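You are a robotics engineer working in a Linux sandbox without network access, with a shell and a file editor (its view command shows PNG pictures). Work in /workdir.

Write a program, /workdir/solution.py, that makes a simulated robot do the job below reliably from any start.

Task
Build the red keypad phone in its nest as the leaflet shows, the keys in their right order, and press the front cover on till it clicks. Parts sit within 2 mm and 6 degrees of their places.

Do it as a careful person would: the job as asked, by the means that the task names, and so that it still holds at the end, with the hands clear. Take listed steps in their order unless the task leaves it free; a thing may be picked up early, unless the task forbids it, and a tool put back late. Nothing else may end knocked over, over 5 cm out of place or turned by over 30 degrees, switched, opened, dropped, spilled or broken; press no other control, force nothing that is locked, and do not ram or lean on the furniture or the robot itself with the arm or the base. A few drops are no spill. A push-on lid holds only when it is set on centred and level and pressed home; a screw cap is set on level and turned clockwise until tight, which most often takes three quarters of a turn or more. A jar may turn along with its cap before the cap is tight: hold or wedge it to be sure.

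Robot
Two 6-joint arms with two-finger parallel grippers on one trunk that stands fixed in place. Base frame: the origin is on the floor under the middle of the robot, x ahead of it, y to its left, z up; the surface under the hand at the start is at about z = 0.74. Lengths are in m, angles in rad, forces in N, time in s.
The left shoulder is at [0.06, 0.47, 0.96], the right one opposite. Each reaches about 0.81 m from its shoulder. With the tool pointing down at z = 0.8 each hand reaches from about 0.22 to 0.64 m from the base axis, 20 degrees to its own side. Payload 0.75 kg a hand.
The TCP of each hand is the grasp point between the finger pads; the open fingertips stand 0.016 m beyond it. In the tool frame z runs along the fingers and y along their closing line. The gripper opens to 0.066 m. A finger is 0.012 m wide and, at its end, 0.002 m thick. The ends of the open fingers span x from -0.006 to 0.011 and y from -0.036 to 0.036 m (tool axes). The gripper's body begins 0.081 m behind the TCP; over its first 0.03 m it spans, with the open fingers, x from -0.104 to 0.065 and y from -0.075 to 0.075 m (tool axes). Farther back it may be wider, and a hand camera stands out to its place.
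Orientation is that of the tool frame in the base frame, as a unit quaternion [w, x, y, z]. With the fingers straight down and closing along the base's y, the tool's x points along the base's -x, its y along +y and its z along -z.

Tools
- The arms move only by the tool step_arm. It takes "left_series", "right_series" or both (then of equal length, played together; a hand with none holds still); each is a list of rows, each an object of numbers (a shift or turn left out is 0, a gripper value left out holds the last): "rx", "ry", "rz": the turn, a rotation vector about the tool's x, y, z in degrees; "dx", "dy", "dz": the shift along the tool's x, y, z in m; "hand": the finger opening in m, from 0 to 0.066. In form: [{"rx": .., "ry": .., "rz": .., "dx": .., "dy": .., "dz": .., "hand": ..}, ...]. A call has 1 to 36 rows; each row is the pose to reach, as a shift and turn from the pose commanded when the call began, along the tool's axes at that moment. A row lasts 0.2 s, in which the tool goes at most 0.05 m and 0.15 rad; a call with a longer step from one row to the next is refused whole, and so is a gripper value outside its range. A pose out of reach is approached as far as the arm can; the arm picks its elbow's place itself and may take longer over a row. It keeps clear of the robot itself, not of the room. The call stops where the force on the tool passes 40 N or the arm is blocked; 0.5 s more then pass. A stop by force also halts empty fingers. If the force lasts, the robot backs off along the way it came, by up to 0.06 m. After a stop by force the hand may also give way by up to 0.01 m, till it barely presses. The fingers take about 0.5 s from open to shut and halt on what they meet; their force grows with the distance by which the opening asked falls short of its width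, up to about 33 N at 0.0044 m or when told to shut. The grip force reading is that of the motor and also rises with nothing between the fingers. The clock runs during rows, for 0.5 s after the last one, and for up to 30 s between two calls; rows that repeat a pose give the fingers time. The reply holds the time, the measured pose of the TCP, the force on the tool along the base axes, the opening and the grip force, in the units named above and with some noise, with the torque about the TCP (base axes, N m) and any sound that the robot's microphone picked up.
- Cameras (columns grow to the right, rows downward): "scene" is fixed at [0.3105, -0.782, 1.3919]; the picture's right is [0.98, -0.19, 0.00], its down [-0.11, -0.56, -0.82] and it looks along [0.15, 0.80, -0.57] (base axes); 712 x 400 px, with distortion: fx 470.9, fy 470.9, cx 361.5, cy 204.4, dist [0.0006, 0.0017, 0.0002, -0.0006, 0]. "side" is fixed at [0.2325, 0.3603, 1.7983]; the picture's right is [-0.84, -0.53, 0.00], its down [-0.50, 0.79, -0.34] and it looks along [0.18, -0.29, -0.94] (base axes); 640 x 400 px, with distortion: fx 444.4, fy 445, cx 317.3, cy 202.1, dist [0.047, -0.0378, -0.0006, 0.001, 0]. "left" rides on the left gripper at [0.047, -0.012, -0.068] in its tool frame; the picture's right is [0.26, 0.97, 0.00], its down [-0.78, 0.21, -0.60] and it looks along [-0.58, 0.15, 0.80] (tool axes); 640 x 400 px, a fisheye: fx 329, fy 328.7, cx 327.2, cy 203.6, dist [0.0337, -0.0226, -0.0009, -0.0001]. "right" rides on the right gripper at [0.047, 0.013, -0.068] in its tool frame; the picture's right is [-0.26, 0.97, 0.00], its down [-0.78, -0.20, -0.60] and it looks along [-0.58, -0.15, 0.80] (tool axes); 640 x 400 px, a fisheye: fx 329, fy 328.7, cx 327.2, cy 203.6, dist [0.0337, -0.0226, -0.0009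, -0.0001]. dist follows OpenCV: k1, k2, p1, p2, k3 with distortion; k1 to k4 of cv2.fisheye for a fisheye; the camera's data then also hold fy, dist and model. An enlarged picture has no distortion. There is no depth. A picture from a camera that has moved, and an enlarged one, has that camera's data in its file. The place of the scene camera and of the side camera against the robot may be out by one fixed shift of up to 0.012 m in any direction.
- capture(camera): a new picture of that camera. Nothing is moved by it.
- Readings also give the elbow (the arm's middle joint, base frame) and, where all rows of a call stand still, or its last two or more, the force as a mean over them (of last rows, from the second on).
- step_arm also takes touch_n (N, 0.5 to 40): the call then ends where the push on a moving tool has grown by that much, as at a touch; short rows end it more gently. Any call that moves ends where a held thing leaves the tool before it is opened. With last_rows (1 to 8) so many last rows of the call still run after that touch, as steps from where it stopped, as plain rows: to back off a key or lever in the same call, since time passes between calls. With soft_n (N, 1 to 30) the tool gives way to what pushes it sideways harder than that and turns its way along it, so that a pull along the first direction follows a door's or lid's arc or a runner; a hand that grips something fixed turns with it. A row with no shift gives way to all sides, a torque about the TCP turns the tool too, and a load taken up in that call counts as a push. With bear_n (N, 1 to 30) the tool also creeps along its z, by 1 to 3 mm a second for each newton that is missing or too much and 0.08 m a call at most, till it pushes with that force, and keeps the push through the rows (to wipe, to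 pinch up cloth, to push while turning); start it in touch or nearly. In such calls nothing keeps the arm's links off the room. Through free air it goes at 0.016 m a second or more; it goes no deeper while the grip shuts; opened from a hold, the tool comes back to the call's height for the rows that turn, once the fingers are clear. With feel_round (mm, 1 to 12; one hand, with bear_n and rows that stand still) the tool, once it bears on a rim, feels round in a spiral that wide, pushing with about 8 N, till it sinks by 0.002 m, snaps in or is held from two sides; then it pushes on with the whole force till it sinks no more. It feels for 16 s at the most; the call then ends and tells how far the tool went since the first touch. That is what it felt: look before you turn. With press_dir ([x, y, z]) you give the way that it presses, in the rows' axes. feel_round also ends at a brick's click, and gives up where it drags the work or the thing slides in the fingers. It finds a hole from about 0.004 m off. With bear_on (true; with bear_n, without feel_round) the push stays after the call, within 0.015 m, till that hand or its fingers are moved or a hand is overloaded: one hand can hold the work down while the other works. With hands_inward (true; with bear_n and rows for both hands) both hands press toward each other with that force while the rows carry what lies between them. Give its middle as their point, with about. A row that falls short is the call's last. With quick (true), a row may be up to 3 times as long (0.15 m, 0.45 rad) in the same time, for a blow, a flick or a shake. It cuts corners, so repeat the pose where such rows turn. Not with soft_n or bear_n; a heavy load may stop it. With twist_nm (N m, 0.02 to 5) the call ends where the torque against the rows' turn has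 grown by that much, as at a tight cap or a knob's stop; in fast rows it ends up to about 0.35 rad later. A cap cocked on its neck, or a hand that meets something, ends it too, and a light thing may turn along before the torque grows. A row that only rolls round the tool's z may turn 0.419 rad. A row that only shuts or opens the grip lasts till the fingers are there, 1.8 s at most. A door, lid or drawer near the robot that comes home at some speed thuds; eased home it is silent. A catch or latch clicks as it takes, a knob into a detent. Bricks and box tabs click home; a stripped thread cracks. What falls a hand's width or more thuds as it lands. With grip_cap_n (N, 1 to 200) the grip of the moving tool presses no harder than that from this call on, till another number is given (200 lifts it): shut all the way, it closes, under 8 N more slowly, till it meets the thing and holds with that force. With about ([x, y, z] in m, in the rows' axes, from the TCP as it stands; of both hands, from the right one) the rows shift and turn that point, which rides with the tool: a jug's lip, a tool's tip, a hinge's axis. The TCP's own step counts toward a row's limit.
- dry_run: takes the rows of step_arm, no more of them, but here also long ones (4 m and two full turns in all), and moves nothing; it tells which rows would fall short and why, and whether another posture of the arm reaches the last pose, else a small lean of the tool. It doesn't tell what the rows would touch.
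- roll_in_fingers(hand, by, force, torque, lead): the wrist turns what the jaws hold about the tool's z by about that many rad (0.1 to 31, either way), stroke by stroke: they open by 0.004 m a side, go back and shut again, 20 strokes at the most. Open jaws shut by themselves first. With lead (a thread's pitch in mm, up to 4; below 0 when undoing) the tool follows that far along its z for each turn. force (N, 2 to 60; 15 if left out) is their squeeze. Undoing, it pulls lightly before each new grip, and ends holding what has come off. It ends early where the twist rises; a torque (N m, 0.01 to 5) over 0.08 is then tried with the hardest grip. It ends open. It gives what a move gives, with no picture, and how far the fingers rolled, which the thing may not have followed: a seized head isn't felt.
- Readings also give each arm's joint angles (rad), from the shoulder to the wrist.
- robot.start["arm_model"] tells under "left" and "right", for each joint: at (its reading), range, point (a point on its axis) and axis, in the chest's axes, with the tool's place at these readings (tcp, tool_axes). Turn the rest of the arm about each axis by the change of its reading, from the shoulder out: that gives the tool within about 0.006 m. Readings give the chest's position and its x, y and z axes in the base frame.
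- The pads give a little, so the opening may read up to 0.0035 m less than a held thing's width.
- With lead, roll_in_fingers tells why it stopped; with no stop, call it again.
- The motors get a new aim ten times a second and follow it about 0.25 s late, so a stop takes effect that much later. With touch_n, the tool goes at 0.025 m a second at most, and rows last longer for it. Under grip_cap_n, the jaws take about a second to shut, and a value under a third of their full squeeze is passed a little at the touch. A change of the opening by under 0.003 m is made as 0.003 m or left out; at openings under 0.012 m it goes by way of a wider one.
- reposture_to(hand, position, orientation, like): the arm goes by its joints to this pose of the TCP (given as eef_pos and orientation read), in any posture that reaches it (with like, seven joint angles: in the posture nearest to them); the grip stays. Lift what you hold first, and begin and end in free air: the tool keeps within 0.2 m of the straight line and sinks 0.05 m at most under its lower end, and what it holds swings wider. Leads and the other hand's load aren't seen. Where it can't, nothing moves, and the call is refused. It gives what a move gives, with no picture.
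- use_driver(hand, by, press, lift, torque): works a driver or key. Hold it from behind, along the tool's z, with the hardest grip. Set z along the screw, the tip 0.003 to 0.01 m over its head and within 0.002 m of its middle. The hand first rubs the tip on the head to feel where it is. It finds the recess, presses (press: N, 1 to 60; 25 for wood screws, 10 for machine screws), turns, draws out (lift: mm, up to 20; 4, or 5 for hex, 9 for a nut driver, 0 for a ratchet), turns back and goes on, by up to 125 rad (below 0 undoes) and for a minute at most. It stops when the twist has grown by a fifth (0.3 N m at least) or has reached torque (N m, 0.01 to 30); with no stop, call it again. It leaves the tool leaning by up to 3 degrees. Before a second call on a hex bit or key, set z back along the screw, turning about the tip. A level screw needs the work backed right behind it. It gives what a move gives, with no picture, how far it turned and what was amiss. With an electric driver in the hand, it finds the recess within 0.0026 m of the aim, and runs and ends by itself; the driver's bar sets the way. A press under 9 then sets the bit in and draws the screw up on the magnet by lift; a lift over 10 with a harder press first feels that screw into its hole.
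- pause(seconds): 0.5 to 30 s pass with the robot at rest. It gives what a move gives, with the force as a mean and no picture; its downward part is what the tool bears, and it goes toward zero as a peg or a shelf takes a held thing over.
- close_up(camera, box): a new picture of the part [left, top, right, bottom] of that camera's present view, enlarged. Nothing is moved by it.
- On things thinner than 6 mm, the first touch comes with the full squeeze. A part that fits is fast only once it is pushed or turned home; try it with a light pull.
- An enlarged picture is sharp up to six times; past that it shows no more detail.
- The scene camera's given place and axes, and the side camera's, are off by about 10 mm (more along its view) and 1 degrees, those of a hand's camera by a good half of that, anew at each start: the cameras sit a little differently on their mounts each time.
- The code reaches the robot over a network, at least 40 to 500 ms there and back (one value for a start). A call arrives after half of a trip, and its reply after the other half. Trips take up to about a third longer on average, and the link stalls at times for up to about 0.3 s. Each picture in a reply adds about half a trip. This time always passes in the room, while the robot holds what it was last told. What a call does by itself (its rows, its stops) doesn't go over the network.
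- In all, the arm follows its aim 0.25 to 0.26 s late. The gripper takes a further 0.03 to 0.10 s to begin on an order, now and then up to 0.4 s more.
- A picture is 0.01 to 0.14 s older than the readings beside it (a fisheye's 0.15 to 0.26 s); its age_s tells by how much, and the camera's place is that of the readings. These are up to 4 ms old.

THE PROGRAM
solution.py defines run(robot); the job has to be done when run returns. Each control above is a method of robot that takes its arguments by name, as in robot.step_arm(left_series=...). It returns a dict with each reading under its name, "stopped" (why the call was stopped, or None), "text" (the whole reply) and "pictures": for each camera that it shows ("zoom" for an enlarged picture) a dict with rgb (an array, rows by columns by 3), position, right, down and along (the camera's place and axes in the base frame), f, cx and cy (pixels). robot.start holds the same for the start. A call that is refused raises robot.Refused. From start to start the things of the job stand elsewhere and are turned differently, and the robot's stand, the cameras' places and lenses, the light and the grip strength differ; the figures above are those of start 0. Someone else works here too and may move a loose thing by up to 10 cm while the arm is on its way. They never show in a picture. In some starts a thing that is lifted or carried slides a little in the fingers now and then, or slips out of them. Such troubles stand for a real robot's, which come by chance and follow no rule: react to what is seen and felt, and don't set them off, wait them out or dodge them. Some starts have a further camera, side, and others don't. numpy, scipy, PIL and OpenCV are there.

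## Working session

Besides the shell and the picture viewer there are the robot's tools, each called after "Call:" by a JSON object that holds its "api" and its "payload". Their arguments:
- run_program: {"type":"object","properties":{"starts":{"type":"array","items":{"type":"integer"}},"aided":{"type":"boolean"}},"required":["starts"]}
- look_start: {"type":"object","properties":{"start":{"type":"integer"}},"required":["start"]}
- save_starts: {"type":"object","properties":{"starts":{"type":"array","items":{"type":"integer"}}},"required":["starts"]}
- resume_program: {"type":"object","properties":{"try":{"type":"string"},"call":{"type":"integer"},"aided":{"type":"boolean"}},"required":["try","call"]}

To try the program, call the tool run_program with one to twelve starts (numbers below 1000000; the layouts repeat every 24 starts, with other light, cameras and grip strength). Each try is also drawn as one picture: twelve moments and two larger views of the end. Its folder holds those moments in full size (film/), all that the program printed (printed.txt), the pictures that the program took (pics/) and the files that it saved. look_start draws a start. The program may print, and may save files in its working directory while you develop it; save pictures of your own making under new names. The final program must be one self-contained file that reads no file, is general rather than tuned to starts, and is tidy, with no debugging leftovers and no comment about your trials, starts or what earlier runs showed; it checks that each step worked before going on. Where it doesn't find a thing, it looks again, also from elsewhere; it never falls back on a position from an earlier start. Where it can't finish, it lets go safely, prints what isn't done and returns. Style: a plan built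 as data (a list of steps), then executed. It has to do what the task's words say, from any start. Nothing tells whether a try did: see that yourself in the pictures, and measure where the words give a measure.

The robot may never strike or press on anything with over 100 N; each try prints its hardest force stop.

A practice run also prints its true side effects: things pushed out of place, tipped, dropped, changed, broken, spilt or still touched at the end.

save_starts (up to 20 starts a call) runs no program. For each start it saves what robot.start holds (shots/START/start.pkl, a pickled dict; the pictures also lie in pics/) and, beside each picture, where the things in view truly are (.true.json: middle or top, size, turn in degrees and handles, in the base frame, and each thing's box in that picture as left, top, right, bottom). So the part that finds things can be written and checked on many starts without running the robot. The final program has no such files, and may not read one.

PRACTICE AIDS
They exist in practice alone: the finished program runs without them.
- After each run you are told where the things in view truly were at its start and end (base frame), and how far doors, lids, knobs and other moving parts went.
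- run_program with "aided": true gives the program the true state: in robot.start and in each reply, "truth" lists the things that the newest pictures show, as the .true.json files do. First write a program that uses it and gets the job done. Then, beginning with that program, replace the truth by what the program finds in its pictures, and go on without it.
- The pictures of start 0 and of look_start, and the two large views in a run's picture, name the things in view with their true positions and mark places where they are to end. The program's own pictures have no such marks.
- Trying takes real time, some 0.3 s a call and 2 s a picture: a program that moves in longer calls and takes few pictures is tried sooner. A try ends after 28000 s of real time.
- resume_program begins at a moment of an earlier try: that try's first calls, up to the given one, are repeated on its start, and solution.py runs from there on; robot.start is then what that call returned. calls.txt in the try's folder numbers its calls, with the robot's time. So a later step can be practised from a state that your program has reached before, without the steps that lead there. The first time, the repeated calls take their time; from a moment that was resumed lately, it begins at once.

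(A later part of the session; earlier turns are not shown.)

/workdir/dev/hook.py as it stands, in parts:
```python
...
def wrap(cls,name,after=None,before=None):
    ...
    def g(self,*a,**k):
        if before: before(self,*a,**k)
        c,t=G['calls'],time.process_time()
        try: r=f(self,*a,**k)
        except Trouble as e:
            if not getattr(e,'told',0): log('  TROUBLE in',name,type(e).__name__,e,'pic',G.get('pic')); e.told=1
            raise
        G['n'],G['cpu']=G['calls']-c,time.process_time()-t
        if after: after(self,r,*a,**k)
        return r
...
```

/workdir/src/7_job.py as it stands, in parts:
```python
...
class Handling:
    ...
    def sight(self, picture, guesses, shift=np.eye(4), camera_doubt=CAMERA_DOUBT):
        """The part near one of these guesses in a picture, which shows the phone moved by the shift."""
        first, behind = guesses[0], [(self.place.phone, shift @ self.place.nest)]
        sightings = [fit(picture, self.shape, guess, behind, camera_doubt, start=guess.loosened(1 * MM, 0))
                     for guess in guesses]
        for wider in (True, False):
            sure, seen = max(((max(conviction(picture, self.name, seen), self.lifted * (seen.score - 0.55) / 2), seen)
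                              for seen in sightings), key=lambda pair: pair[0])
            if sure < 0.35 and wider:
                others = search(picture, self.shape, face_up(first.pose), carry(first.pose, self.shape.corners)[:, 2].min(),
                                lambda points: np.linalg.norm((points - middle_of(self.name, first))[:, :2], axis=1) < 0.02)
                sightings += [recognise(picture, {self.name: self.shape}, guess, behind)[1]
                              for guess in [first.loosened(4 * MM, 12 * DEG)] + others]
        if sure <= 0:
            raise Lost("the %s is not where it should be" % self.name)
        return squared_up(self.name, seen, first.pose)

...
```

```bash
cd /workdir && cat src/3_vision.py src/5_finding.py
```

```text
# ---------------------------------------------------------------- fitting shapes to pictures

OVERSAMPLE = 2
NEAREST = 0.004
HIDDEN = 1
PROFILE = 5
REACH = 4
PROFILE_WEIGHTS = np.exp(-0.5 * (np.arange(-PROFILE, PROFILE + 1) / 2.2) ** 2).astype(np.float32)


class Picture:
    """A pinhole picture, the pose of its camera and the shapes that hide a part of it."""

    def __init__(self, rgb, focal, centre, camera, hiding=()):
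        self.rgb, self.focal, self.centre, self.camera, self.hiding = rgb, focal, centre, camera, hiding
        self.size = np.array(rgb.shape[1::-1])
        self.hues = None

    def move(self, frame):
        self.camera, self.hiding = frame @ self.camera, [(shape, frame @ place) for shape, place in self.hiding]

    def project(self, seen):
        """The pixels of points given in the camera's frame."""
        return seen[..., :2] / np.maximum(seen[..., 2:], NEAREST) * self.focal + self.centre

    def pixels(self, points):
        return self.project(carry(inverse(self.camera), points))

    def shows(self, pixels, margin=0):
        return ((pixels >= margin) & (pixels <= self.size - 1 - margin)).all(axis=-1)

    def scale_at(self, point):
        """Pixels per metre at a point."""
        return self.focal / max(carry(inverse(self.camera), point)[2], NEAREST)

    def cut_out(self, points, reduction):
        """The part of the picture about these points, made smaller."""
        pixels, margin = self.pixels(points), 20 * reduction
        low = np.clip(pixels.min(axis=0) - margin, 0, self.size - 2 * reduction).astype(int)
        high = np.clip(pixels.max(axis=0) + margin, low + 2 * reduction, self.size).astype(int)
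        size = (high - low) // reduction
        high = low + size * reduction
        rgb = cv2.resize(self.rgb[low[1]:high[1], low[0]:high[0]], tuple(size), interpolation=cv2.INTER_AREA)
        return Picture(cv2.GaussianBlur(rgb.astype(np.float32), (0, 0), 0.6), self.focal / reduction,
                       (self.centre - low + 0.5) / reduction - 0.5, self.camera, self.hiding)


def normals_of(quads):
    normals = np.cross(quads[:, 1] - quads[:, 0], quads[:, 3] - quads[:, 0])
    return normals / (np.linalg.norm(normals, axis=1, keepdims=True) + 1e-18)


def facing(quads, eye):
    return ((eye - quads[:, 0]) * normals_of(quads)).sum(axis=1) > 0


def in_front(loop):
    """What is left of a loop of points before the camera."""
    if loop[:, 2].min() >= NEAREST:
        return loop
    kept = []
    for a, b in zip(loop, np.roll(loop, -1, 0)):
        if a[2] >= NEAREST:
            kept.append(a)
        if (a[2] >= NEAREST) != (b[2] >= NEAREST):
            kept.append(a + (b - a) * (NEAREST - a[2]) / (b[2] - a[2]))
    return np.reshape(kept, (-1, 3))


def paint(canvas, picture, shape, place, first, plain=False):
    """Paint the numbers of a shape's faces from far to near: two for each slab, for light and for shade."""
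    seen = inverse(picture.camera) @ place
    eye = inverse(seen)[:3, 3]

    def grid(points):
        return np.round(np.clip((picture.project(points) + 0.5) * OVERSAMPLE - 0.5, -3e4, 3e4) * 16).astype(np.int32)

    def loops_of(rings):
        return [loop for loop in (grid(in_front(carry(seen, ring))) for ring in rings) if len(loop)]

    faces = []
    for index, (slab, (under, over)) in enumerate(zip(shape.slabs, shape.caps)):
        if eye[2] > slab.top * MM:
            faces.append((slab.top * MM - eye[2], index, 2 * index + (place[2, 2] < 0.5), loops_of(over)))
        elif eye[2] < slab.bottom * MM < slab.top * MM:
            faces.append((eye[2] - slab.bottom * MM, -index, 2 * index + (place[2, 2] > -0.5), loops_of(under)))
    front = facing(shape.pieces, eye)
    pieces = shape.pieces[front]
    numbers = 2 * shape.piece_slab[front] + (normals_of(pieces) @ place[2, :3] < 0.75)
    away, quads = (pieces.mean(axis=1) - eye).round(7), carry(seen, pieces)
    faces += [(-abs(step[2]), -np.hypot(step[0], step[1]), number, loops_of([piece]) if near else [drawn])
              for step, number, piece, drawn, near in zip(away, numbers, pieces, grid(quads),
                                                          quads[..., 2].min(axis=1) < NEAREST)]
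    for _, _, number, loops in sorted(faces, key=lambda face: face[:2]):
        if loops:
            cv2.fillPoly(canvas, loops, int(first if plain else first + number), cv2.LINE_8, 4)


def render(picture, scene):
    """The face numbers that (shape, pose) pairs give, their colours, and the last shape's first number."""
    canvas = np.zeros(picture.size[::-1] * OVERSAMPLE, np.uint16)
    colours, first = [np.array([COLOURS["mat"], COLOURS["dark"]], np.float32)], 0
    for shape, place in scene:
        first = sum(map(len, colours))
        paint(canvas, picture, shape, place, first)
        colours.append(shape.colours)
    for shape, place in picture.hiding:
        paint(canvas, picture, shape, place, HIDDEN, plain=True)
    return canvas, np.vstack(colours), first


def face_at(canvas, pixels):
    index = np.round((pixels + 0.5) * OVERSAMPLE - 0.5).astype(int)
    return canvas[np.clip(index[..., 1], 0, canvas.shape[0] - 1),
                  np.clip(index[..., 0], 0, canvas.shape[1] - 1)].astype(int)


def edge_points(picture, shape, place, canvas, first):
    """Points along the visible edges: in the shape, in the picture, their normals and their trust."""
    seen = inverse(picture.camera) @ place
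    eye, walls = inverse(seen)[:3, 3], shape.walls
    tall = walls[:, 3, 2] > walls[:, 0, 2]
    front = facing(walls, eye)
    starts = np.vstack([walls[:, 3], walls[:, 0], walls[:, 0]])
    ends = np.vstack([walls[:, 2], walls[:, 1], walls[:, 3]])
    trust = np.tile(shape.wall_trust, 3) * np.concatenate([
        front | (eye[2] > walls[:, 3, 2]), tall & (front | (eye[2] < walls[:, 0, 2])),
        tall & (front != front[shape.previous_wall])])
    seen_starts, seen_ends = carry(seen, starts), carry(seen, ends)
    lines = picture.project(seen_ends) - picture.project(seen_starts)
    lengths = np.linalg.norm(lines, axis=1)
    usable = np.minimum(lengths, 1500) * (trust > 0) * (np.minimum(seen_starts[:, 2], seen_ends[:, 2]) > 0.01)
    run = np.cumsum(usable)
    spacing = np.clip(run[-1] / 600, 2.5, 7)
    marks = np.arange(spacing / 2, run[-1], spacing)
    edge = np.searchsorted(run, marks)
    points = ends[edge] + (starts[edge] - ends[edge]) * ((run[edge] - marks) / usable[edge])[:, None]
    pixels = picture.project(carry(seen, points))
    normals = lines[edge, ::-1] * (1, -1) / lengths[edge, None]
    faces = face_at(canvas, pixels[:, None] + normals[:, None] * np.array([-1, 1, -3.5, 3.5])[:, None])
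    own = (faces[:, :2] - first) // 2 == np.tile(shape.wall_slab, 3)[edge, None]
    keep = (faces[:, 0] != faces[:, 1]) & own.any(axis=1) & (faces != HIDDEN).all(axis=1) & picture.shows(pixels, 4)
    return points[keep], pixels[keep], normals[keep], trust[edge][keep] * spacing / 6


@dataclass
class Edges:
    """Points of a shape, each with the line in the picture on which it was found."""
    points: np.ndarray
    normals: np.ndarray
    offsets: np.ndarray
    weights: np.ndarray
    sought: float

    def misses(self, picture, place):
        """How many pixels each point is off its line, and how that changes with a twist of the shape."""
        seen = inverse(picture.camera) @ place
        points = carry(seen, self.points)
        inward = -(self.normals * points[:, :2]).sum(axis=1) / points[:, 2]
        slopes = np.column_stack([self.normals, inward]) * (picture.focal / points[:, 2:]) @ seen[:3, :3]
        return ((self.normals * picture.project(points)).sum(axis=1) - self.offsets,
                np.hstack([slopes, np.cross(self.points, slopes)]))


def find_edges(picture, shape, place, behind):
    """Search across each edge for the change of colour that the rendering has there."""
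    canvas, colours, first = render(picture, [*behind, (shape, place)])
    points, pixels, normals, trust = edge_points(picture, shape, place, canvas, first)
    if len(points) < 8:
        return None

    def across(steps):
        return pixels[:, None] + normals[:, None] * steps[:, None]

    wanted = colours[face_at(canvas, across(np.arange(-4 * (PROFILE + 3), 4 * (PROFILE + 3) + 1) / 4))]
    wanted = cv2.GaussianBlur(wanted, (0, 1), sigmaX=3.6, sigmaY=0.01)[:, ::4]
    wanted = (wanted[:, 2:] - wanted[:, :-2])[:, 2:-2]
    line, along = across(np.arange(-PROFILE - REACH - 1, PROFILE + REACH + 2)), normals[:, None, ::-1] * (-1, 1)
    found = sum(cv2.remap(picture.rgb, (line + step * along).astype(np.float32), None, cv2.INTER_LINEAR,
                          borderMode=cv2.BORDER_REPLICATE) for step in (-1.3, 0, 1.3)) / 3
    found = np.lib.stride_tricks.sliding_window_view(found[:, 2:] - found[:, :-2], 2 * PROFILE + 1, axis=1)
    strength = np.einsum("nkc,nkc,k->n", wanted, wanted, PROFILE_WEIGHTS)[:, None] + 1e-6
    likeness = np.einsum("ndck,nkc->nd", found, wanted * PROFILE_WEIGHTS[:, None]) / np.sqrt(
        strength * (np.einsum("ndck,ndck,k->nd", found, found, PROFILE_WEIGHTS) + 60 + 0.02 * strength))
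    steps = np.arange(-REACH, REACH + 1)
    best = np.argmax((likeness - 0.12 * (steps / REACH) ** 2)[:, 1:-1], axis=1) + 1
    before, peak, after = (likeness[np.arange(len(best)), best + k] for k in (-1, 0, 1))
    shift = steps[best] + np.clip(0.5 * (before - after) / np.minimum(before - 2 * peak + after, -1e-6), -1, 1)
    sought = trust * np.clip(np.sqrt(strength[:, 0]) / 60, 0, 1)
    sure = np.clip((peak - 0.45) / 0.35, 0, 1) * (peak >= np.maximum(before, after) - 0.03)
    return Edges(points, normals, (normals * pixels).sum(axis=1) + shift, sought * sure, sought.sum())


def spread(shift, angle):
    """The covariance of a pose with so much doubt in its position and its turn."""
    return np.diag(np.concatenate([np.broadcast_to(shift, 3), np.broadcast_to(angle, 3)]) ** 2)


@dataclass
class Estimate:
    """A pose, its covariance in its own axes, and the share of the edges that bore it out."""
    pose: np.ndarray
    covariance: np.ndarray
    score: float = 0.0

    def moved(self, frame):
        return Estimate(frame @ self.pose, self.covariance, self.score)

    def loosened(self, shift, angle):
        return Estimate(self.pose, self.covariance + spread(shift, angle), self.score)


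def fused(first, second):
    """Two independent estimates of one pose, taken together."""
    gain = first.covariance @ np.linalg.inv(first.covariance + second.covariance)
    return Estimate(first.pose @ twist(gain @ difference(first.pose, second.pose)),
                    first.covariance - gain @ first.covariance, min(first.score, second.score))


CAMERA_DOUBT = spread(0.25 * MM, 0.15 * DEG)
NO_DOUBT = spread(0.01 * MM, 0.01 * DEG)
FINEST_SCALE = 4 / MM


def reductions_for(picture, shape, guess, finest):
    """From the coarsest picture that the guess needs down to the finest."""
    scale = picture.scale_at(carry(guess.pose, shape.middle))
    doubt = np.sqrt(np.diag(guess.covariance))
    blur = (doubt[:3].max() + doubt[3:].max() * shape.radius * 0.5) * scale
    coarsest = min(blur / 1.5, np.sort(shape.size)[1] * scale / 7)
    levels = [level for level in (16, 11, 8, 5, 3, 2, 1) if finest < level <= coarsest]
    return levels + [finest, finest]


def fit(picture, shape, guess, behind=(), camera_doubt=CAMERA_DOUBT, finest=1, start=None):
    """What is known of a shape's pose once this picture is added to the guess."""
    start = start or guess
    place = start.pose
    finest = max(finest, int(picture.scale_at(carry(place, shape.middle)) / FINEST_SCALE))
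    pull = np.linalg.inv(guess.covariance + camera_doubt)
    for reduction in reductions_for(picture, shape, start, finest):
        part = picture.cut_out(carry(place, shape.walls.reshape(-1, 3)), reduction)
        edges = find_edges(part, shape, place, behind)
        if edges is None and reduction == finest:
            return Estimate(guess.pose, guess.covariance)
        if edges is None:
            continue
        for tolerance in (2.0, 2.0, 1.2, 1.0, 0.8):
            misses, slopes = edges.misses(part, place)
            weights = edges.weights / (1 + (misses / tolerance) ** 2) ** 2
            information = slopes.T @ (slopes * weights[:, None])
            gradient = slopes.T @ (weights * misses)
            last = place
            place = place @ twist(-np.linalg.solve(information + pull, gradient + pull @ difference(guess.pose, place)))
    score = (edges.weights * np.exp(-0.5 * misses ** 2)).sum() / max(edges.sought, 8.0)
    ray = unit(carry(inverse(place), picture.camera[:3, 3]))
    depth_doubt = picture.focal / picture.scale_at(place[:3, 3]) * 0.08 * MM / shape.radius
    doubt = camera_doubt + np.pad(np.outer(ray, ray) * depth_doubt ** 2, (0, 3))
    damping = np.linalg.inv(np.eye(6) + information @ doubt)
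    prior = np.linalg.inv(guess.covariance)
    covariance = np.linalg.inv(damping @ information + prior)
    step = -covariance @ (damping @ gradient + prior @ difference(guess.pose, last))
    return Estimate(last @ twist(step), covariance, score)


# ---------------------------------------------------------------- searching pictures for shapes

HUES = {"mat": (-0.46, -0.245), "white": (-0.01, 0.02), "red": (0.52, 0.26), "green": (-0.42, 0.06),
        "blue": (-0.21, -0.47), "yellow": (0.12, 0.42), "dark": (-0.07, -0.06)}
MAT, WHITE, DARK = (list(HUES).index(name) for name in ("mat", "white", "dark"))
INK = len(HUES)
FACES = {"top": np.eye(3), "near side": about_x(-np.pi / 2), "far side": about_x(np.pi / 2), "foot": about_x(np.pi)}
CHANCE = np.random.default_rng(1)


def hue_of(rgb):
    """The number of the nearest hue, for colours as they are in neutral light."""
    rgb = np.asarray(rgb, np.float32)
    light = rgb.max(axis=-1)
    red = (rgb[..., 0] - rgb[..., 1]) / (light + 30)
    yellow = ((rgb[..., 0] + rgb[..., 1]) / 2 - rgb[..., 2]) / (light + 30)
    hue = np.argmin([(red - a) ** 2 + (yellow - b) ** 2 for a, b in HUES.values()], axis=0)
    return np.where((hue == WHITE) | (hue == DARK), np.where(light > 112, WHITE, DARK),
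                    np.where(light < 45, DARK, hue)).astype(np.uint8)


HUE_TABLE = hue_of(np.moveaxis(np.mgrid[2:256:4, 2:256:4, 2:256:4], 0, -1))


def hues_in(picture):
    """The hue of each pixel, with the light judged by the colour of the mat."""
    if picture.hues is None:
        red, green, blue = sample = picture.rgb[::4, ::4].reshape(-1, 3).T.astype(float)
        mat = (green > 1.5 * red) & (blue > 1.5 * red) & (np.abs(green - blue) < 0.2 * green) & (green > 60)
        gain = np.array(COLOURS["mat"]) / np.median(sample[:, mat], axis=1) if mat.mean() > 0.02 else np.ones(3)
        rgb = cv2.GaussianBlur(picture.rgb, (3, 3), 0.6) * gain.astype(np.float32)
        picture.hues = HUE_TABLE[tuple(np.moveaxis(np.minimum(rgb, 255).astype(np.uint8) // 4, -1, 0))]
    return picture.hues


def hidden_in(picture):
    return render(picture, [])[0][::OVERSAMPLE, ::OVERSAMPLE] == HIDDEN
< truncated lines 305-321 >
...                                       fy=1 / reduction, interpolation=cv2.INTER_AREA), (0, 0), 1.1)
                     for hue in range(INK + 1)])


@functools.cache
def probes_of(shape, face):
    """Points on a face of the shape and round it, in groups by the hue to expect, with that hue's share."""
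    extent = np.abs(FACES[face] @ shape.size)
    grain = float(np.clip(shape.radius / 14, 0.55 * MM, 3 * MM))
    count = 4 * (int(extent[:2].max() / grain) + 12)
    to_face = pose(FACES[face], -FACES[face] @ shape.middle - UP * extent[2] / 2)
    view = Picture(np.zeros((count, count, 3)), 4 / grain, np.full(2, (count - 1) / 2), pose(about_x(np.pi), UP))
    canvas, colours, _ = render(view, [(shape, to_face)])
    hues = hue_of(colours)[canvas]
    shares = hue_shares(with_ink(hues, colours[canvas], 4 * OVERSAMPLE / grain) if shape.lettered else hues, 4 * OVERSAMPLE)
    x, y = (np.mgrid[:count // 4, :count // 4][::-1] - (count / 4 - 1) / 2) * grain * np.array([1, -1])[:, None, None]
    outside = np.maximum(np.abs(x) - extent[0] / 2, np.abs(y) - extent[1] / 2) / grain
    groups = []
    for hue, share in enumerate(shares):
        chosen = (outside > 1.5) & (outside < 3) if hue == MAT else share > max(0.6 * share.max(), 0.12)
        points = np.column_stack([x[chosen], y[chosen], np.zeros(chosen.sum())])
        if len(points):
            order = [0]
            while len(order) < min(len(points), 20):
                order.append(np.linalg.norm(points[:, None] - points[order], axis=2).min(axis=1).argmax())
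            groups.append((hue, points[order], share[chosen][order], share[outside < 0].sum()))
    return to_face, grain, groups


def search(picture, shape, face, height, allowed=None, count=3):
    """The likeliest poses of a shape that lies on a surface at about this height, with this face up."""
    to_face, grain, groups = probes_of(shape, face)
    level, eye = height - carry(to_face, shape.corners)[:, 2].min(), picture.camera[:3, 3]
    aim = picture.camera[:3, :3] @ np.append((picture.size / 2 - picture.centre) / picture.focal, 1)
    middle = eye + aim * (level - eye[2]) / min(aim[2], -0.3)
    reduction = max(picture.scale_at(middle) * grain, 1.0)
    hues = with_ink(hues_in(picture), picture.rgb, picture.scale_at(middle)) if shape.lettered else hues_in(picture)
    shares = hue_shares(hues, reduction)
    shares[MAT] = 0.4 + 0.6 * shares[MAT]
    unseen = cv2.resize(hidden_in(picture).astype(np.float32), shares.shape[:0:-1], interpolation=cv2.INTER_AREA)
    shares = np.pad(shares * (1 - unseen), ((0, 0), (1, 1), (1, 1)))
    unseen = np.pad(unseen, 1, constant_values=1)
    to_camera = inverse(picture.camera)

    def cells(seen):
        index = np.clip((picture.project(seen) + 0.5) / reduction + 1, 0, np.array(unseen.shape[::-1]) - 1)
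        return index[..., 1].astype(np.int32) * unseen.shape[1] + index[..., 0].astype(np.int32)

    def scores(rotations, positions, probes):
        rotations = (to_camera[:3, :3] @ rotations).astype(np.float32).transpose(0, 2, 1)
        positions = carry(to_camera, positions).astype(np.float32)[:, None]
        total = 1.0
        for hue, points, wanted, _ in groups:
            index = cells(points[:probes].astype(np.float32) @ rotations + positions)
            met = np.minimum(shares[hue].take(index) / wanted[:probes], 1) + 0.45 * unseen.take(index)
            total = total * (0.03 + np.minimum(met, 1).mean(axis=1))
        return total ** (1 / len(groups))

    reach = 1.6 * (eye[2] - level)
    grid = np.mgrid[-reach:reach:1.5 * grain, -reach:reach:1.5 * grain].reshape(2, -1).T
    spots = np.column_stack([grid + middle[:2], np.full(len(grid), level)])
    spots = spots[picture.shows(picture.pixels(spots)) & (np.linalg.norm(grid, axis=1) <= reach)]
    spots = spots[allowed(spots)] if allowed else spots
    window = (int(2 * shape.radius / grain) | 1,) * 2
    for hue, _, _, amount in groups[1:]:
        around = cv2.boxFilter(shares[hue] + 0.2 * unseen * min(amount / window[0] ** 2, 1), -1, window, normalize=False)
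        spots = spots[around.take(cells(carry(to_camera, spots))) > 0.25 * amount]
    if not len(spots):
        return []
    turns = np.array([about_z(yaw) for yaw in np.arange(0, 360, 12) * DEG])
    table = np.array([scores(rotation[None], spots, 7) for rotation in turns])
    best = np.argsort(-table, axis=None)[:150 * count]
    best = best[table.take(best) > 0.45]
    rotations, positions = turns[best // len(spots)], spots[best % len(spots)]
    found = []
    while len(found) < 2 * count and len(positions):
        rotation, position = rotations[0], positions[0]
        apart = np.linalg.norm(positions - position, axis=1) > 4 * grain
        apart |= np.abs(rotations[:, :, 0] @ rotation[:, 0]) < 0.85
        rotations, positions = rotations[apart], positions[apart]
        found.append(polish(scores, rotation, position, grain, eye))
    found.sort(key=lambda candidate: -candidate[0])
    doubt = spread(np.array([grain, grain, 6 * MM]), np.array([15, 15, 7]) * DEG)
    doubt = np.kron(np.eye(2), FACES[face].T) @ doubt @ np.kron(np.eye(2), FACES[face])
    return [Estimate(place @ to_face, doubt, score) for score, place in found[:count]]


def polish(scores, rotation, position, grain, eye):
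    """Improve a rough pose by trying others about it, tilted ones too."""
    change = np.zeros(6)
    steps = np.array([grain, grain, 0.02, 14 * DEG, 14 * DEG, 6 * DEG])
    for _ in range(4):
        tries = change + CHANCE.normal(size=(160, 6)) * steps
        tries[:, 2] = np.clip(tries[:, 2], -0.03, 0.1)
        rotations = Rotation.from_rotvec(tries[:, 3:]).as_matrix() @ rotation
        positions = position + tries[:, :3] * (1, 1, 0) + (eye - position) * tries[:, 2:3]
        results = scores(rotations, positions, None) * (1 - 0.15 * (tries[:, 3:5] ** 2).sum(axis=1))
        order = np.argsort(-results)
        change, steps = tries[order[:12]].mean(axis=0), 0.5 * steps + 0.4 * tries[order[:12]].std(axis=0)
    return float(results[order[0]]), pose(turn(change[3:]) @ rotation, position + change[:3] * (1, 1, 0)
                                          + (eye - position) * change[2])


def turned_round(estimate, shape):
    """The same estimate with the shape's ends exchanged, about its axis that is nearest to upright."""
    half_turn = np.diag(np.where(np.arange(3) == np.abs(estimate.pose[2, :3]).argmax(), 1.0, -1.0))
    return Estimate(estimate.pose @ turned_about(shape.middle, half_turn), estimate.covariance)


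def likeness(picture, shape, place):
    """How well the colours within a shape's outline go with its rendering, from -1 to 1."""
    reduction = max(int(picture.scale_at(place[:3, 3]) * shape.radius / 90), 1)
    part = picture.cut_out(carry(place, shape.corners), reduction)
    canvas, colours, first = render(part, [(shape, place)])
    drawn = cv2.GaussianBlur(cv2.resize(colours[canvas], tuple(part.size), interpolation=cv2.INTER_AREA), (0, 0), 0.9)
    within = cv2.erode(np.uint8(canvas >= first), np.ones((5, 5), np.uint8))[::OVERSAMPLE, ::OVERSAMPLE] > 0
    if within.sum() < 12:
        return 0.0
    drawn, shown = drawn[within] - drawn[within].mean(axis=0), part.rgb[within] - part.rgb[within].mean(axis=0)
    return float((drawn * shown).sum() / np.sqrt((drawn ** 2 + 4).sum() * (shown ** 2 + 4).sum()))


def standing_out(picture, shape, place):
    """How far the hues within a shape's outline are its own, and those round it are others."""
    canvas, colours, first = render(picture, [(shape, place)])
    canvas, hues = canvas[::OVERSAMPLE, ::OVERSAMPLE], hues_in(picture)
    own = canvas >= first
    distance = cv2.distanceTransform(np.uint8(~own), cv2.DIST_L2, 3) / picture.scale_at(place[:3, 3])
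    around = (distance > 0.7 * MM) & (distance < 2.5 * MM) & (canvas != HIDDEN)
    if not own.any() or not around.any():
        return 0.0
    expected = hue_of(colours)[canvas[own]]
    return float((hues[own] == expected).mean() * (hues[around] != np.bincount(expected).argmax()).mean())


def recognise(picture, shapes, guess, behind=()):
    """Which of these shapes of one size lies near the guess, and which way round: its key and its estimate."""
    first = next(iter(shapes.values()))
    rough = int(np.clip(picture.scale_at(guess.pose[:3, 3]) * first.radius / 70, 1, 3))
    best = max((fit(picture, first, way, behind, finest=rough) for way in (guess, turned_round(guess, first))),
               key=lambda estimate: estimate.score)
    for _ in range(2):
        key, way = max(itertools.product(shapes, (best, turned_round(best, first))),
                       key=lambda choice: likeness(picture, shapes[choice[0]], choice[1].pose))
        best = fit(picture, shapes[key], Estimate(way.pose, guess.covariance), behind,
                   start=way.loosened(0.7 * MM, 2 * DEG))
        if best.score < 0.25:
            break
    return key, best


# ---------------------------------------------------------------- finding parts

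DIGIT_ROWS = tuple(name for name in SHAPES if name.startswith("row "))
SYMMETRY = {"motor": 360, "speaker": 2, "earpiece": 2}
LEAST_SCORE = 0.42
LEAST_LIKENESS = {"back shell": 0.35, "key frame": 0.25, "motor": 0.55, "display": 0.3}
SMALL = 0.025


def family_of(name):
    """The parts that look like this one but for their print."""
    return {other: SHAPES[other] for other in (DIGIT_ROWS if name in DIGIT_ROWS else [name])}


def faces_of(name):
    """The faces that a part may have on top: only small ones are looked for when they have fallen over."""
    return list(FACES) if SHAPES[name].radius < SMALL else ["top"]


def face_up(place):
    return max(FACES, key=lambda face: place[2, :3] @ FACES[face][2])


def middle_of(name, estimate):
    return carry(estimate.pose, SHAPES[name].middle)


def squared_up(name, estimate, like):
    """Of the poses in which a symmetric part looks the same, the one that is turned most like another."""
    step = 2 * np.pi / SYMMETRY.get(name, 1)
    spin = about_z(np.round(yaw_of(inverse(estimate.pose) @ like) / step) * step)
    both = np.kron(np.eye(2), spin)
    return Estimate(estimate.pose @ pose(spin), both.T @ estimate.covariance @ both, estimate.score)


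def conviction(picture, name, estimate):
    """How well a picture bears out a part, from 0 to 1."""
    shape = SHAPES[name]
    if estimate.score < LEAST_SCORE:
        return 0.0
    if unit(carry(inverse(estimate.pose), picture.camera[:3, 3]))[2] < 0.35:
        alike, least = standing_out(picture, shape, estimate.pose), max(0.5, 0.33 / estimate.score)
    else:
        alike, least = likeness(picture, shape, estimate.pose), LEAST_LIKENESS.get(name, 0.65)
    return estimate.score * alike if alike > least else 0.0


def rests_near(name, estimate, height):
    return -0.014 < carry(estimate.pose, SHAPES[name].corners)[:, 2].min() - height < 0.035


def sightings_in(pictures, family, face, height, allowed):
    """The convincing sightings of a family's members, as (conviction, name, estimate)."""
    shape = next(iter(family.values()))
    guesses = [(guess, picture) for picture in pictures
               for guess in search(picture, shape, face, height + 0.004, allowed, 2 + len(family))]
    sightings = []
    for guess, picture in sorted(guesses, key=lambda pair: -pair[0].score)[:6 + 5 * len(family)]:
        name, seen = recognise(picture, family, guess)
        if rests_near(name, seen, height) and allowed(middle_of(name, seen)):
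            sightings.append((conviction(picture, name, seen), name, seen))
    return [sighting for sighting in sightings if sighting[0] > 0]


def find_parts(pictures, names, known, table, with_nest=False):
    """For each of the named parts that the pictures seem to show, where it may be, the likeliest place first."""
    found = {}
    for upright, name in itertools.product((True, False), sorted(names, key=lambda name: -SHAPES[name].radius)):
        if name in found:
            continue
        others = {**known, **{other: places[0] for other, places in found.items() if face_up(places[0].pose) == "top"}}
        allowed = table.may_hold(SHAPES[name], [(SHAPES[other], seen.pose) for other, seen in others.items()], with_nest)
        family = family_of(name) if upright else {name: SHAPES[name]}
        sightings = [sighting for face in faces_of(name) if (face == "top") == upright
                     for sighting in sightings_in(pictures, family, face, table.height, allowed)]
        for _, member, seen in sorted(sightings, key=lambda sighting: -sighting[0]):
            if member in names and all(np.linalg.norm((seen.pose - other.pose)[:2, 3]) > 0.015
                                       for other in found.get(member, ())):
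                found.setdefault(member, []).append(seen)
    return found


def tilted_variants(name, guess):
    """A guess, and for a small part the same one leaning steeply to each side."""
    middle = SHAPES[name].middle
    axes = [guess.pose[:3, :3].T @ axis for axis in (guess.pose[:3, 0], np.cross(UP, guess.pose[:3, 0]))]
    leans = [turn(axis * angle) for axis in axes for angle in (-45 * DEG, 45 * DEG) if SHAPES[name].radius < SMALL]
    return [guess] + [Estimate(guess.pose @ turned_about(middle, lean), spread(3 * MM, 15 * DEG)) for lean in leans]


def in_both(pictures, name, guess, behind):
    """A part as two pictures from different sides show it: (conviction, name, estimate)."""
    first, second = pictures
    name, seen = recognise(first, family_of(name), guess, behind)
    if seen.score < LEAST_SCORE:
        return 0.0, name, seen
    shape, ray = SHAPES[name], unit(seen.pose[:3, 3] - first.camera[:3, 3])
    depths = (0.0, -4 * MM, 4 * MM) if shape.radius < SMALL else (0.0,)
    other = max((fit(second, shape, Estimate(shifted(seen.pose, ray * depth), spread(4 * MM, 6 * DEG)), behind)
                 for depth in depths), key=lambda estimate: estimate.score)
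    both = fused(seen, other)
    return min(conviction(picture, name, fit(picture, shape, Estimate(both.pose, spread(0.5 * MM, DEG)), behind))
               for picture in pictures), name, both


def study(pictures, name, guess, height, behind=()):
    """The best account of what lies near a guess, from two close pictures."""
    centre, shape = middle_of(name, guess), SHAPES[name]
    best = max((in_both(order, name, guess, behind) for order in (pictures, pictures[::-1])), key=lambda b: b[0])
    for face, order in itertools.product(faces_of(name), (pictures, pictures[::-1])):
        if best[0] > 0.4 and tilt_of(best[2].pose) < 35 * DEG:
            break
        for other in search(order[0], shape, face, max(centre[2] - shape.middle[2], height), count=1,
                            allowed=lambda points: np.linalg.norm((points - centre)[:, :2], axis=1) < 0.025):
            for variant in tilted_variants(name, other):
                best = max(best, in_both(order, name, variant, behind), key=lambda b: b[0])
    return best
```

View /workdir/dev/v.png

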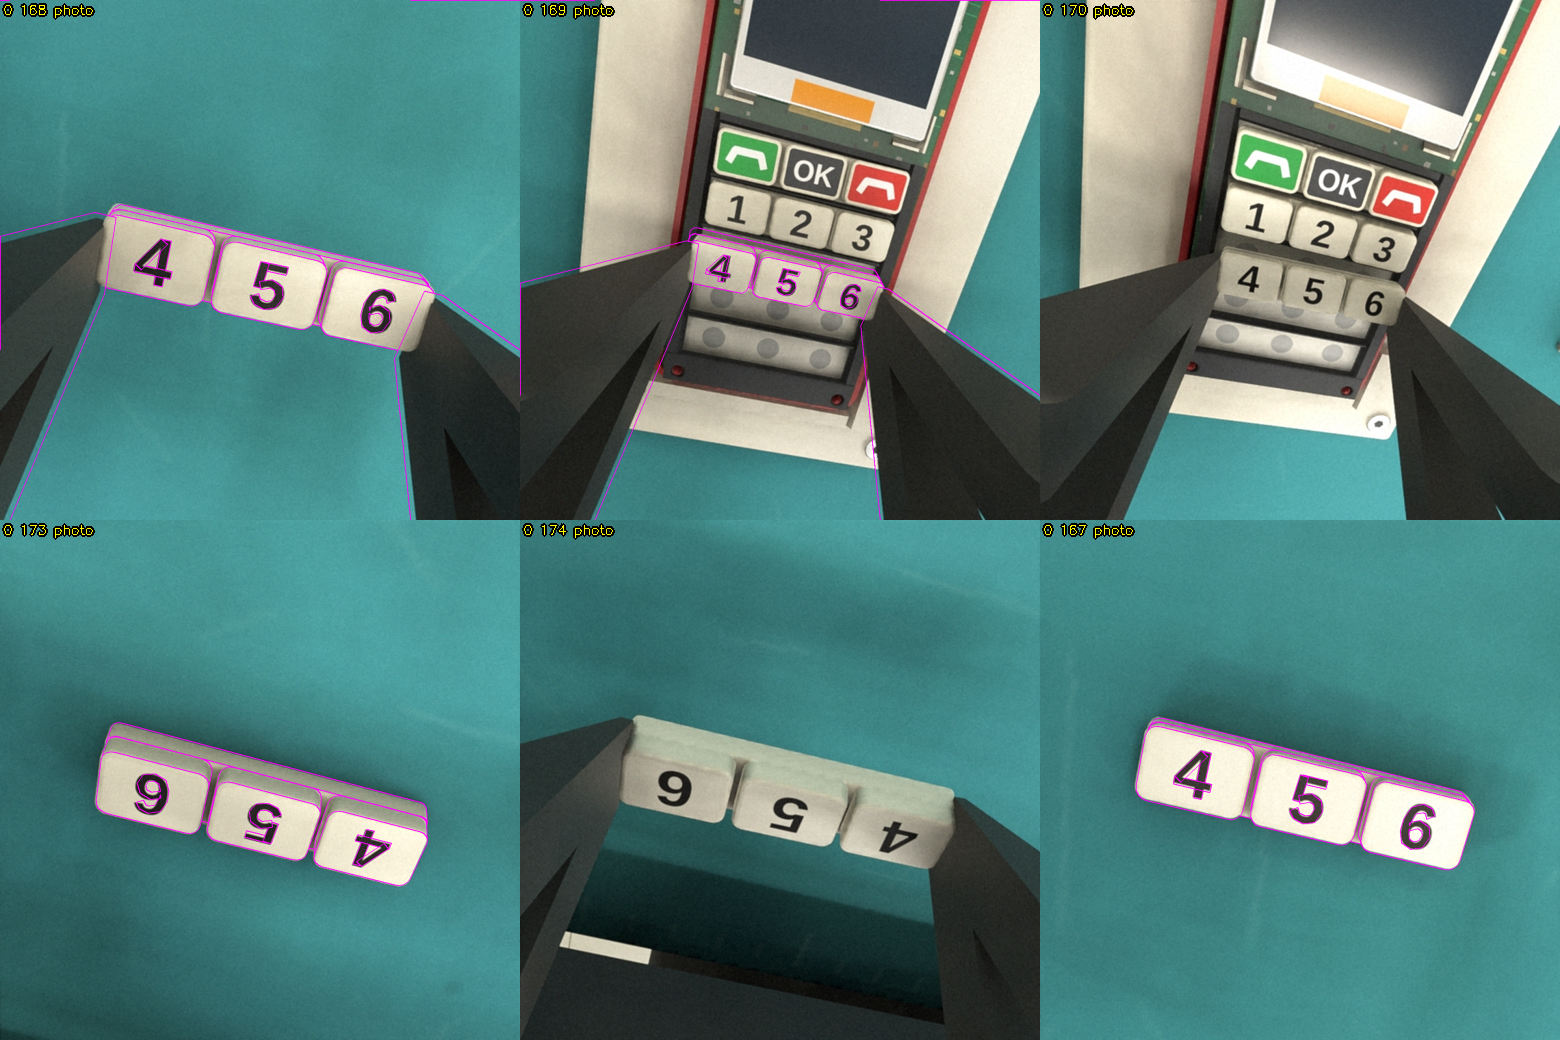

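```bash
cd /workdir/dev && for s in 0 1 2 3 4 5 6 7 8 9 10 11; do echo "--- $s"; grep -E 'TROUBLE|!!|=====|STRUCK|Traceback' ../runs/028_start$s/log.txt | awk '/=====/{k=$4; next} {print k": "$0}' | sed -e 's/  */ /g' -e 's/TROUBLE in //' -e 's/is not where it should be/NOTSEEN/' | cut -c1-130 | head -24; done
```

```text
--- 0
4: 306 532.5 !! step_arm stopped in row 4 (left hand): the held thing left the tool; the commanded pose is now the measured one {'
4: 306 532.5 pick Stopped the left arm stopped: stopped in row 4 (left hand): the held thing left the tool; the commanded pose is 
5: 397 672.2 !! step_arm stopped in row 11 (left hand): the held thing left the tool; the commanded pose is now the measured one {
5: 397 672.2 put_in_seat Stopped the left arm stopped: stopped in row 11 (left hand): the held thing left the tool; the commanded 
10: 901 1530.0 sight Lost the row 456 NOTSEEN pic 170
10: 926 1582.4 sight Lost the row 456 NOTSEEN pic 174
10: 928 1592.5 Traceback (most recent call last):
10: Traceback (most recent call last):
--- 1
6: 449 662.3 sight Lost the display NOTSEEN pic 101
6: 451 669.1 Traceback (most recent call last):
6: Traceback (most recent call last):
--- 2
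8: 551 892.7 pick Trouble the fingers have missed the call row pic 121
8: 560 905.5 best_move Trouble no hand can take the call row where it lies pic 123
--- 3
9: 719 1334.1 STRUCK OFF {'call row'}
8: 731 1359.8 pick Trouble the fingers have missed the call row pic 134
8: 748 1389.9 pick Trouble the fingers have missed the call row pic 137
8: 765 1425.2 pick Trouble the fingers have missed the call row pic 140
8: 786 1465.9 pick Trouble the fingers have missed the call row pic 143
8: 823 1528.0 pick Trouble the fingers have missed the call row pic 146
8: 832 1541.5 move Trouble the call row could not be seated pic 148
--- 4
3: 303 572.5 pick Trouble the fingers have missed the battery pic 76
10: 709 1331.9 !! step_arm stopped in row 30 (left hand): the force on the tool passed its limit at 40 N (the readings are from af
10: 709 1331.9 put_in_seat Stopped the left arm stopped: stopped in row 30 (left hand): the force on the tool passed its limit at 
10: 782 1458.3 STRUCK OFF {'row 123'}
9: 1088 2227.9 advance Trouble the row 123 is not to be found pic 258
--- 5
1: 201 415.2 move_as_held Trouble the motor cannot be put down as it is held pic 56
1: 228 481.6 !! step_arm stopped in row 4 (left hand): the held thing left the tool; the commanded pose is now the measured one {'
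1: 228 481.6 pick Stopped the left arm stopped: stopped in row 4 (left hand): the held thing left the tool; the commanded pose is 
9: 665 1254.7 sight Lost the row 123 NOTSEEN pic 136
14: 1116 2109.5 !! step_arm None {'heard': 'snap'}
--- 6
13: 1188 2034.1 !! step_arm None {'right hand out of reach, approached as far as the arm can': 'row 1 (row 1: joint 2 at its end (
13: 1188 2034.1 settle Stopped the right arm stopped: out of reach pic 180
14: 1267 2177.6 !! step_arm None {'heard': 'snap'}
--- 7
6: 428 769.9 !! step_arm stopped in row 4 (right hand): the held thing left the tool; the commanded pose is now the measured one {
6: 428 769.9 pick Stopped the right arm stopped: stopped in row 4 (right hand): the held thing left the tool; the commanded pose i
6: 452 817.0 !! step_arm stopped in row 5 (right hand): the held thing left the tool; the commanded pose is now the measured one {
6: 452 817.0 put_on_table Stopped the right arm stopped: stopped in row 5 (right hand): the held thing left the tool; the commande
6: 724 1297.2 advance Trouble the display is not to be found pic 185
--- 8
1: 196 362.4 !! step_arm stopped in row 12 (left hand): the held thing left the tool; the commanded pose is now the measured one {
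1: 196 362.4 put_in_seat Stopped the left arm stopped: stopped in row 12 (left hand): the held thing left the tool; the commanded 
1: 225 426.0 sight Lost the motor NOTSEEN pic 63
1: 243 465.9 sight Lost the motor NOTSEEN pic 67
1: 246 476.0 Traceback (most recent call last):
1: Traceback (most recent call last):
--- 9
6: 457 698.9 !! step_arm stopped in row 1 (right hand): the held thing left the tool; the commanded pose is now the measured one {
6: 457 698.9 grip Stopped the right arm stopped: stopped in row 1 (right hand): the held thing left the tool; the commanded pose i
6: 459 701.7 !! step_arm stopped in row 6 (right hand): the force on the tool passed its limit at 40 N (the readings are from afte
6: 459 701.7 recover Stopped the right arm stopped: stopped in row 6 (right hand): the force on the tool passed its limit at 40 N 
11: 1213 1710.0 pick Trouble the fingers have missed the row 789 pic 164
12: 1265 1784.0 !! step_arm None {'heard': 'thud, thud, thud'}
12: 1266 1785.1 !! step_arm None {'heard': 'thud, thud, thud'}
12: 1324 1946.3 pick Lost the row *0# has moved pic 185
12: 1416 2084.2 sight Lost the row *0# NOTSEEN pic 194
12: 1655 2327.9 STRUCK OFF {'display', 'row 123', 'call row', 'row 789', 'row 456'}
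6: 1706 2393.7 pick Trouble the fingers have missed the display pic 207
8: 1892 2690.6 pick Lost the call row has moved pic 227
8: 1906 2750.5 pick Lost the call row has moved pic 230
8: 1920 2809.4 pick Lost the call row has moved pic 233
8: 2035 3051.2 move Trouble the call row could not be seated pic 269
--- 10
14: 1355 2200.0 !! step_arm None {'heard': 'snap'}
--- 11
0: 162 317.0 !! step_arm stopped in row 10 (left hand): the held thing left the tool; the commanded pose is now the measured one {
0: 162 317.0 put_in_seat Stopped the left arm stopped: stopped in row 10 (left hand): the held thing left the tool; the commanded 
4: 386 641.5 !! step_arm stopped in row 5 (left hand): the held thing left the tool; the commanded pose is now the measured one {'
4: 386 641.5 pick Stopped the left arm stopped: stopped in row 5 (left hand): the held thing left the tool; the commanded pose is 
5: 482 785.0 pick Trouble the fingers have missed the earpiece pic 101
5: 510 823.0 pick Trouble the fingers have missed the earpiece pic 104
9: 724 1213.8 !! step_arm stopped in row 1 (left hand): the force on the tool passed its limit at 40 N (the readings are from afte
9: 724 1213.8 grip Stopped the left arm stopped: stopped in row 1 (left hand): the force on the tool passed its limit at 40 N (the
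9: 725 1215.2 !! step_arm None {'heard': 'thud, thud'}
9: 1034 1888.1 advance Trouble the row 123 is not to be found pic 240
```

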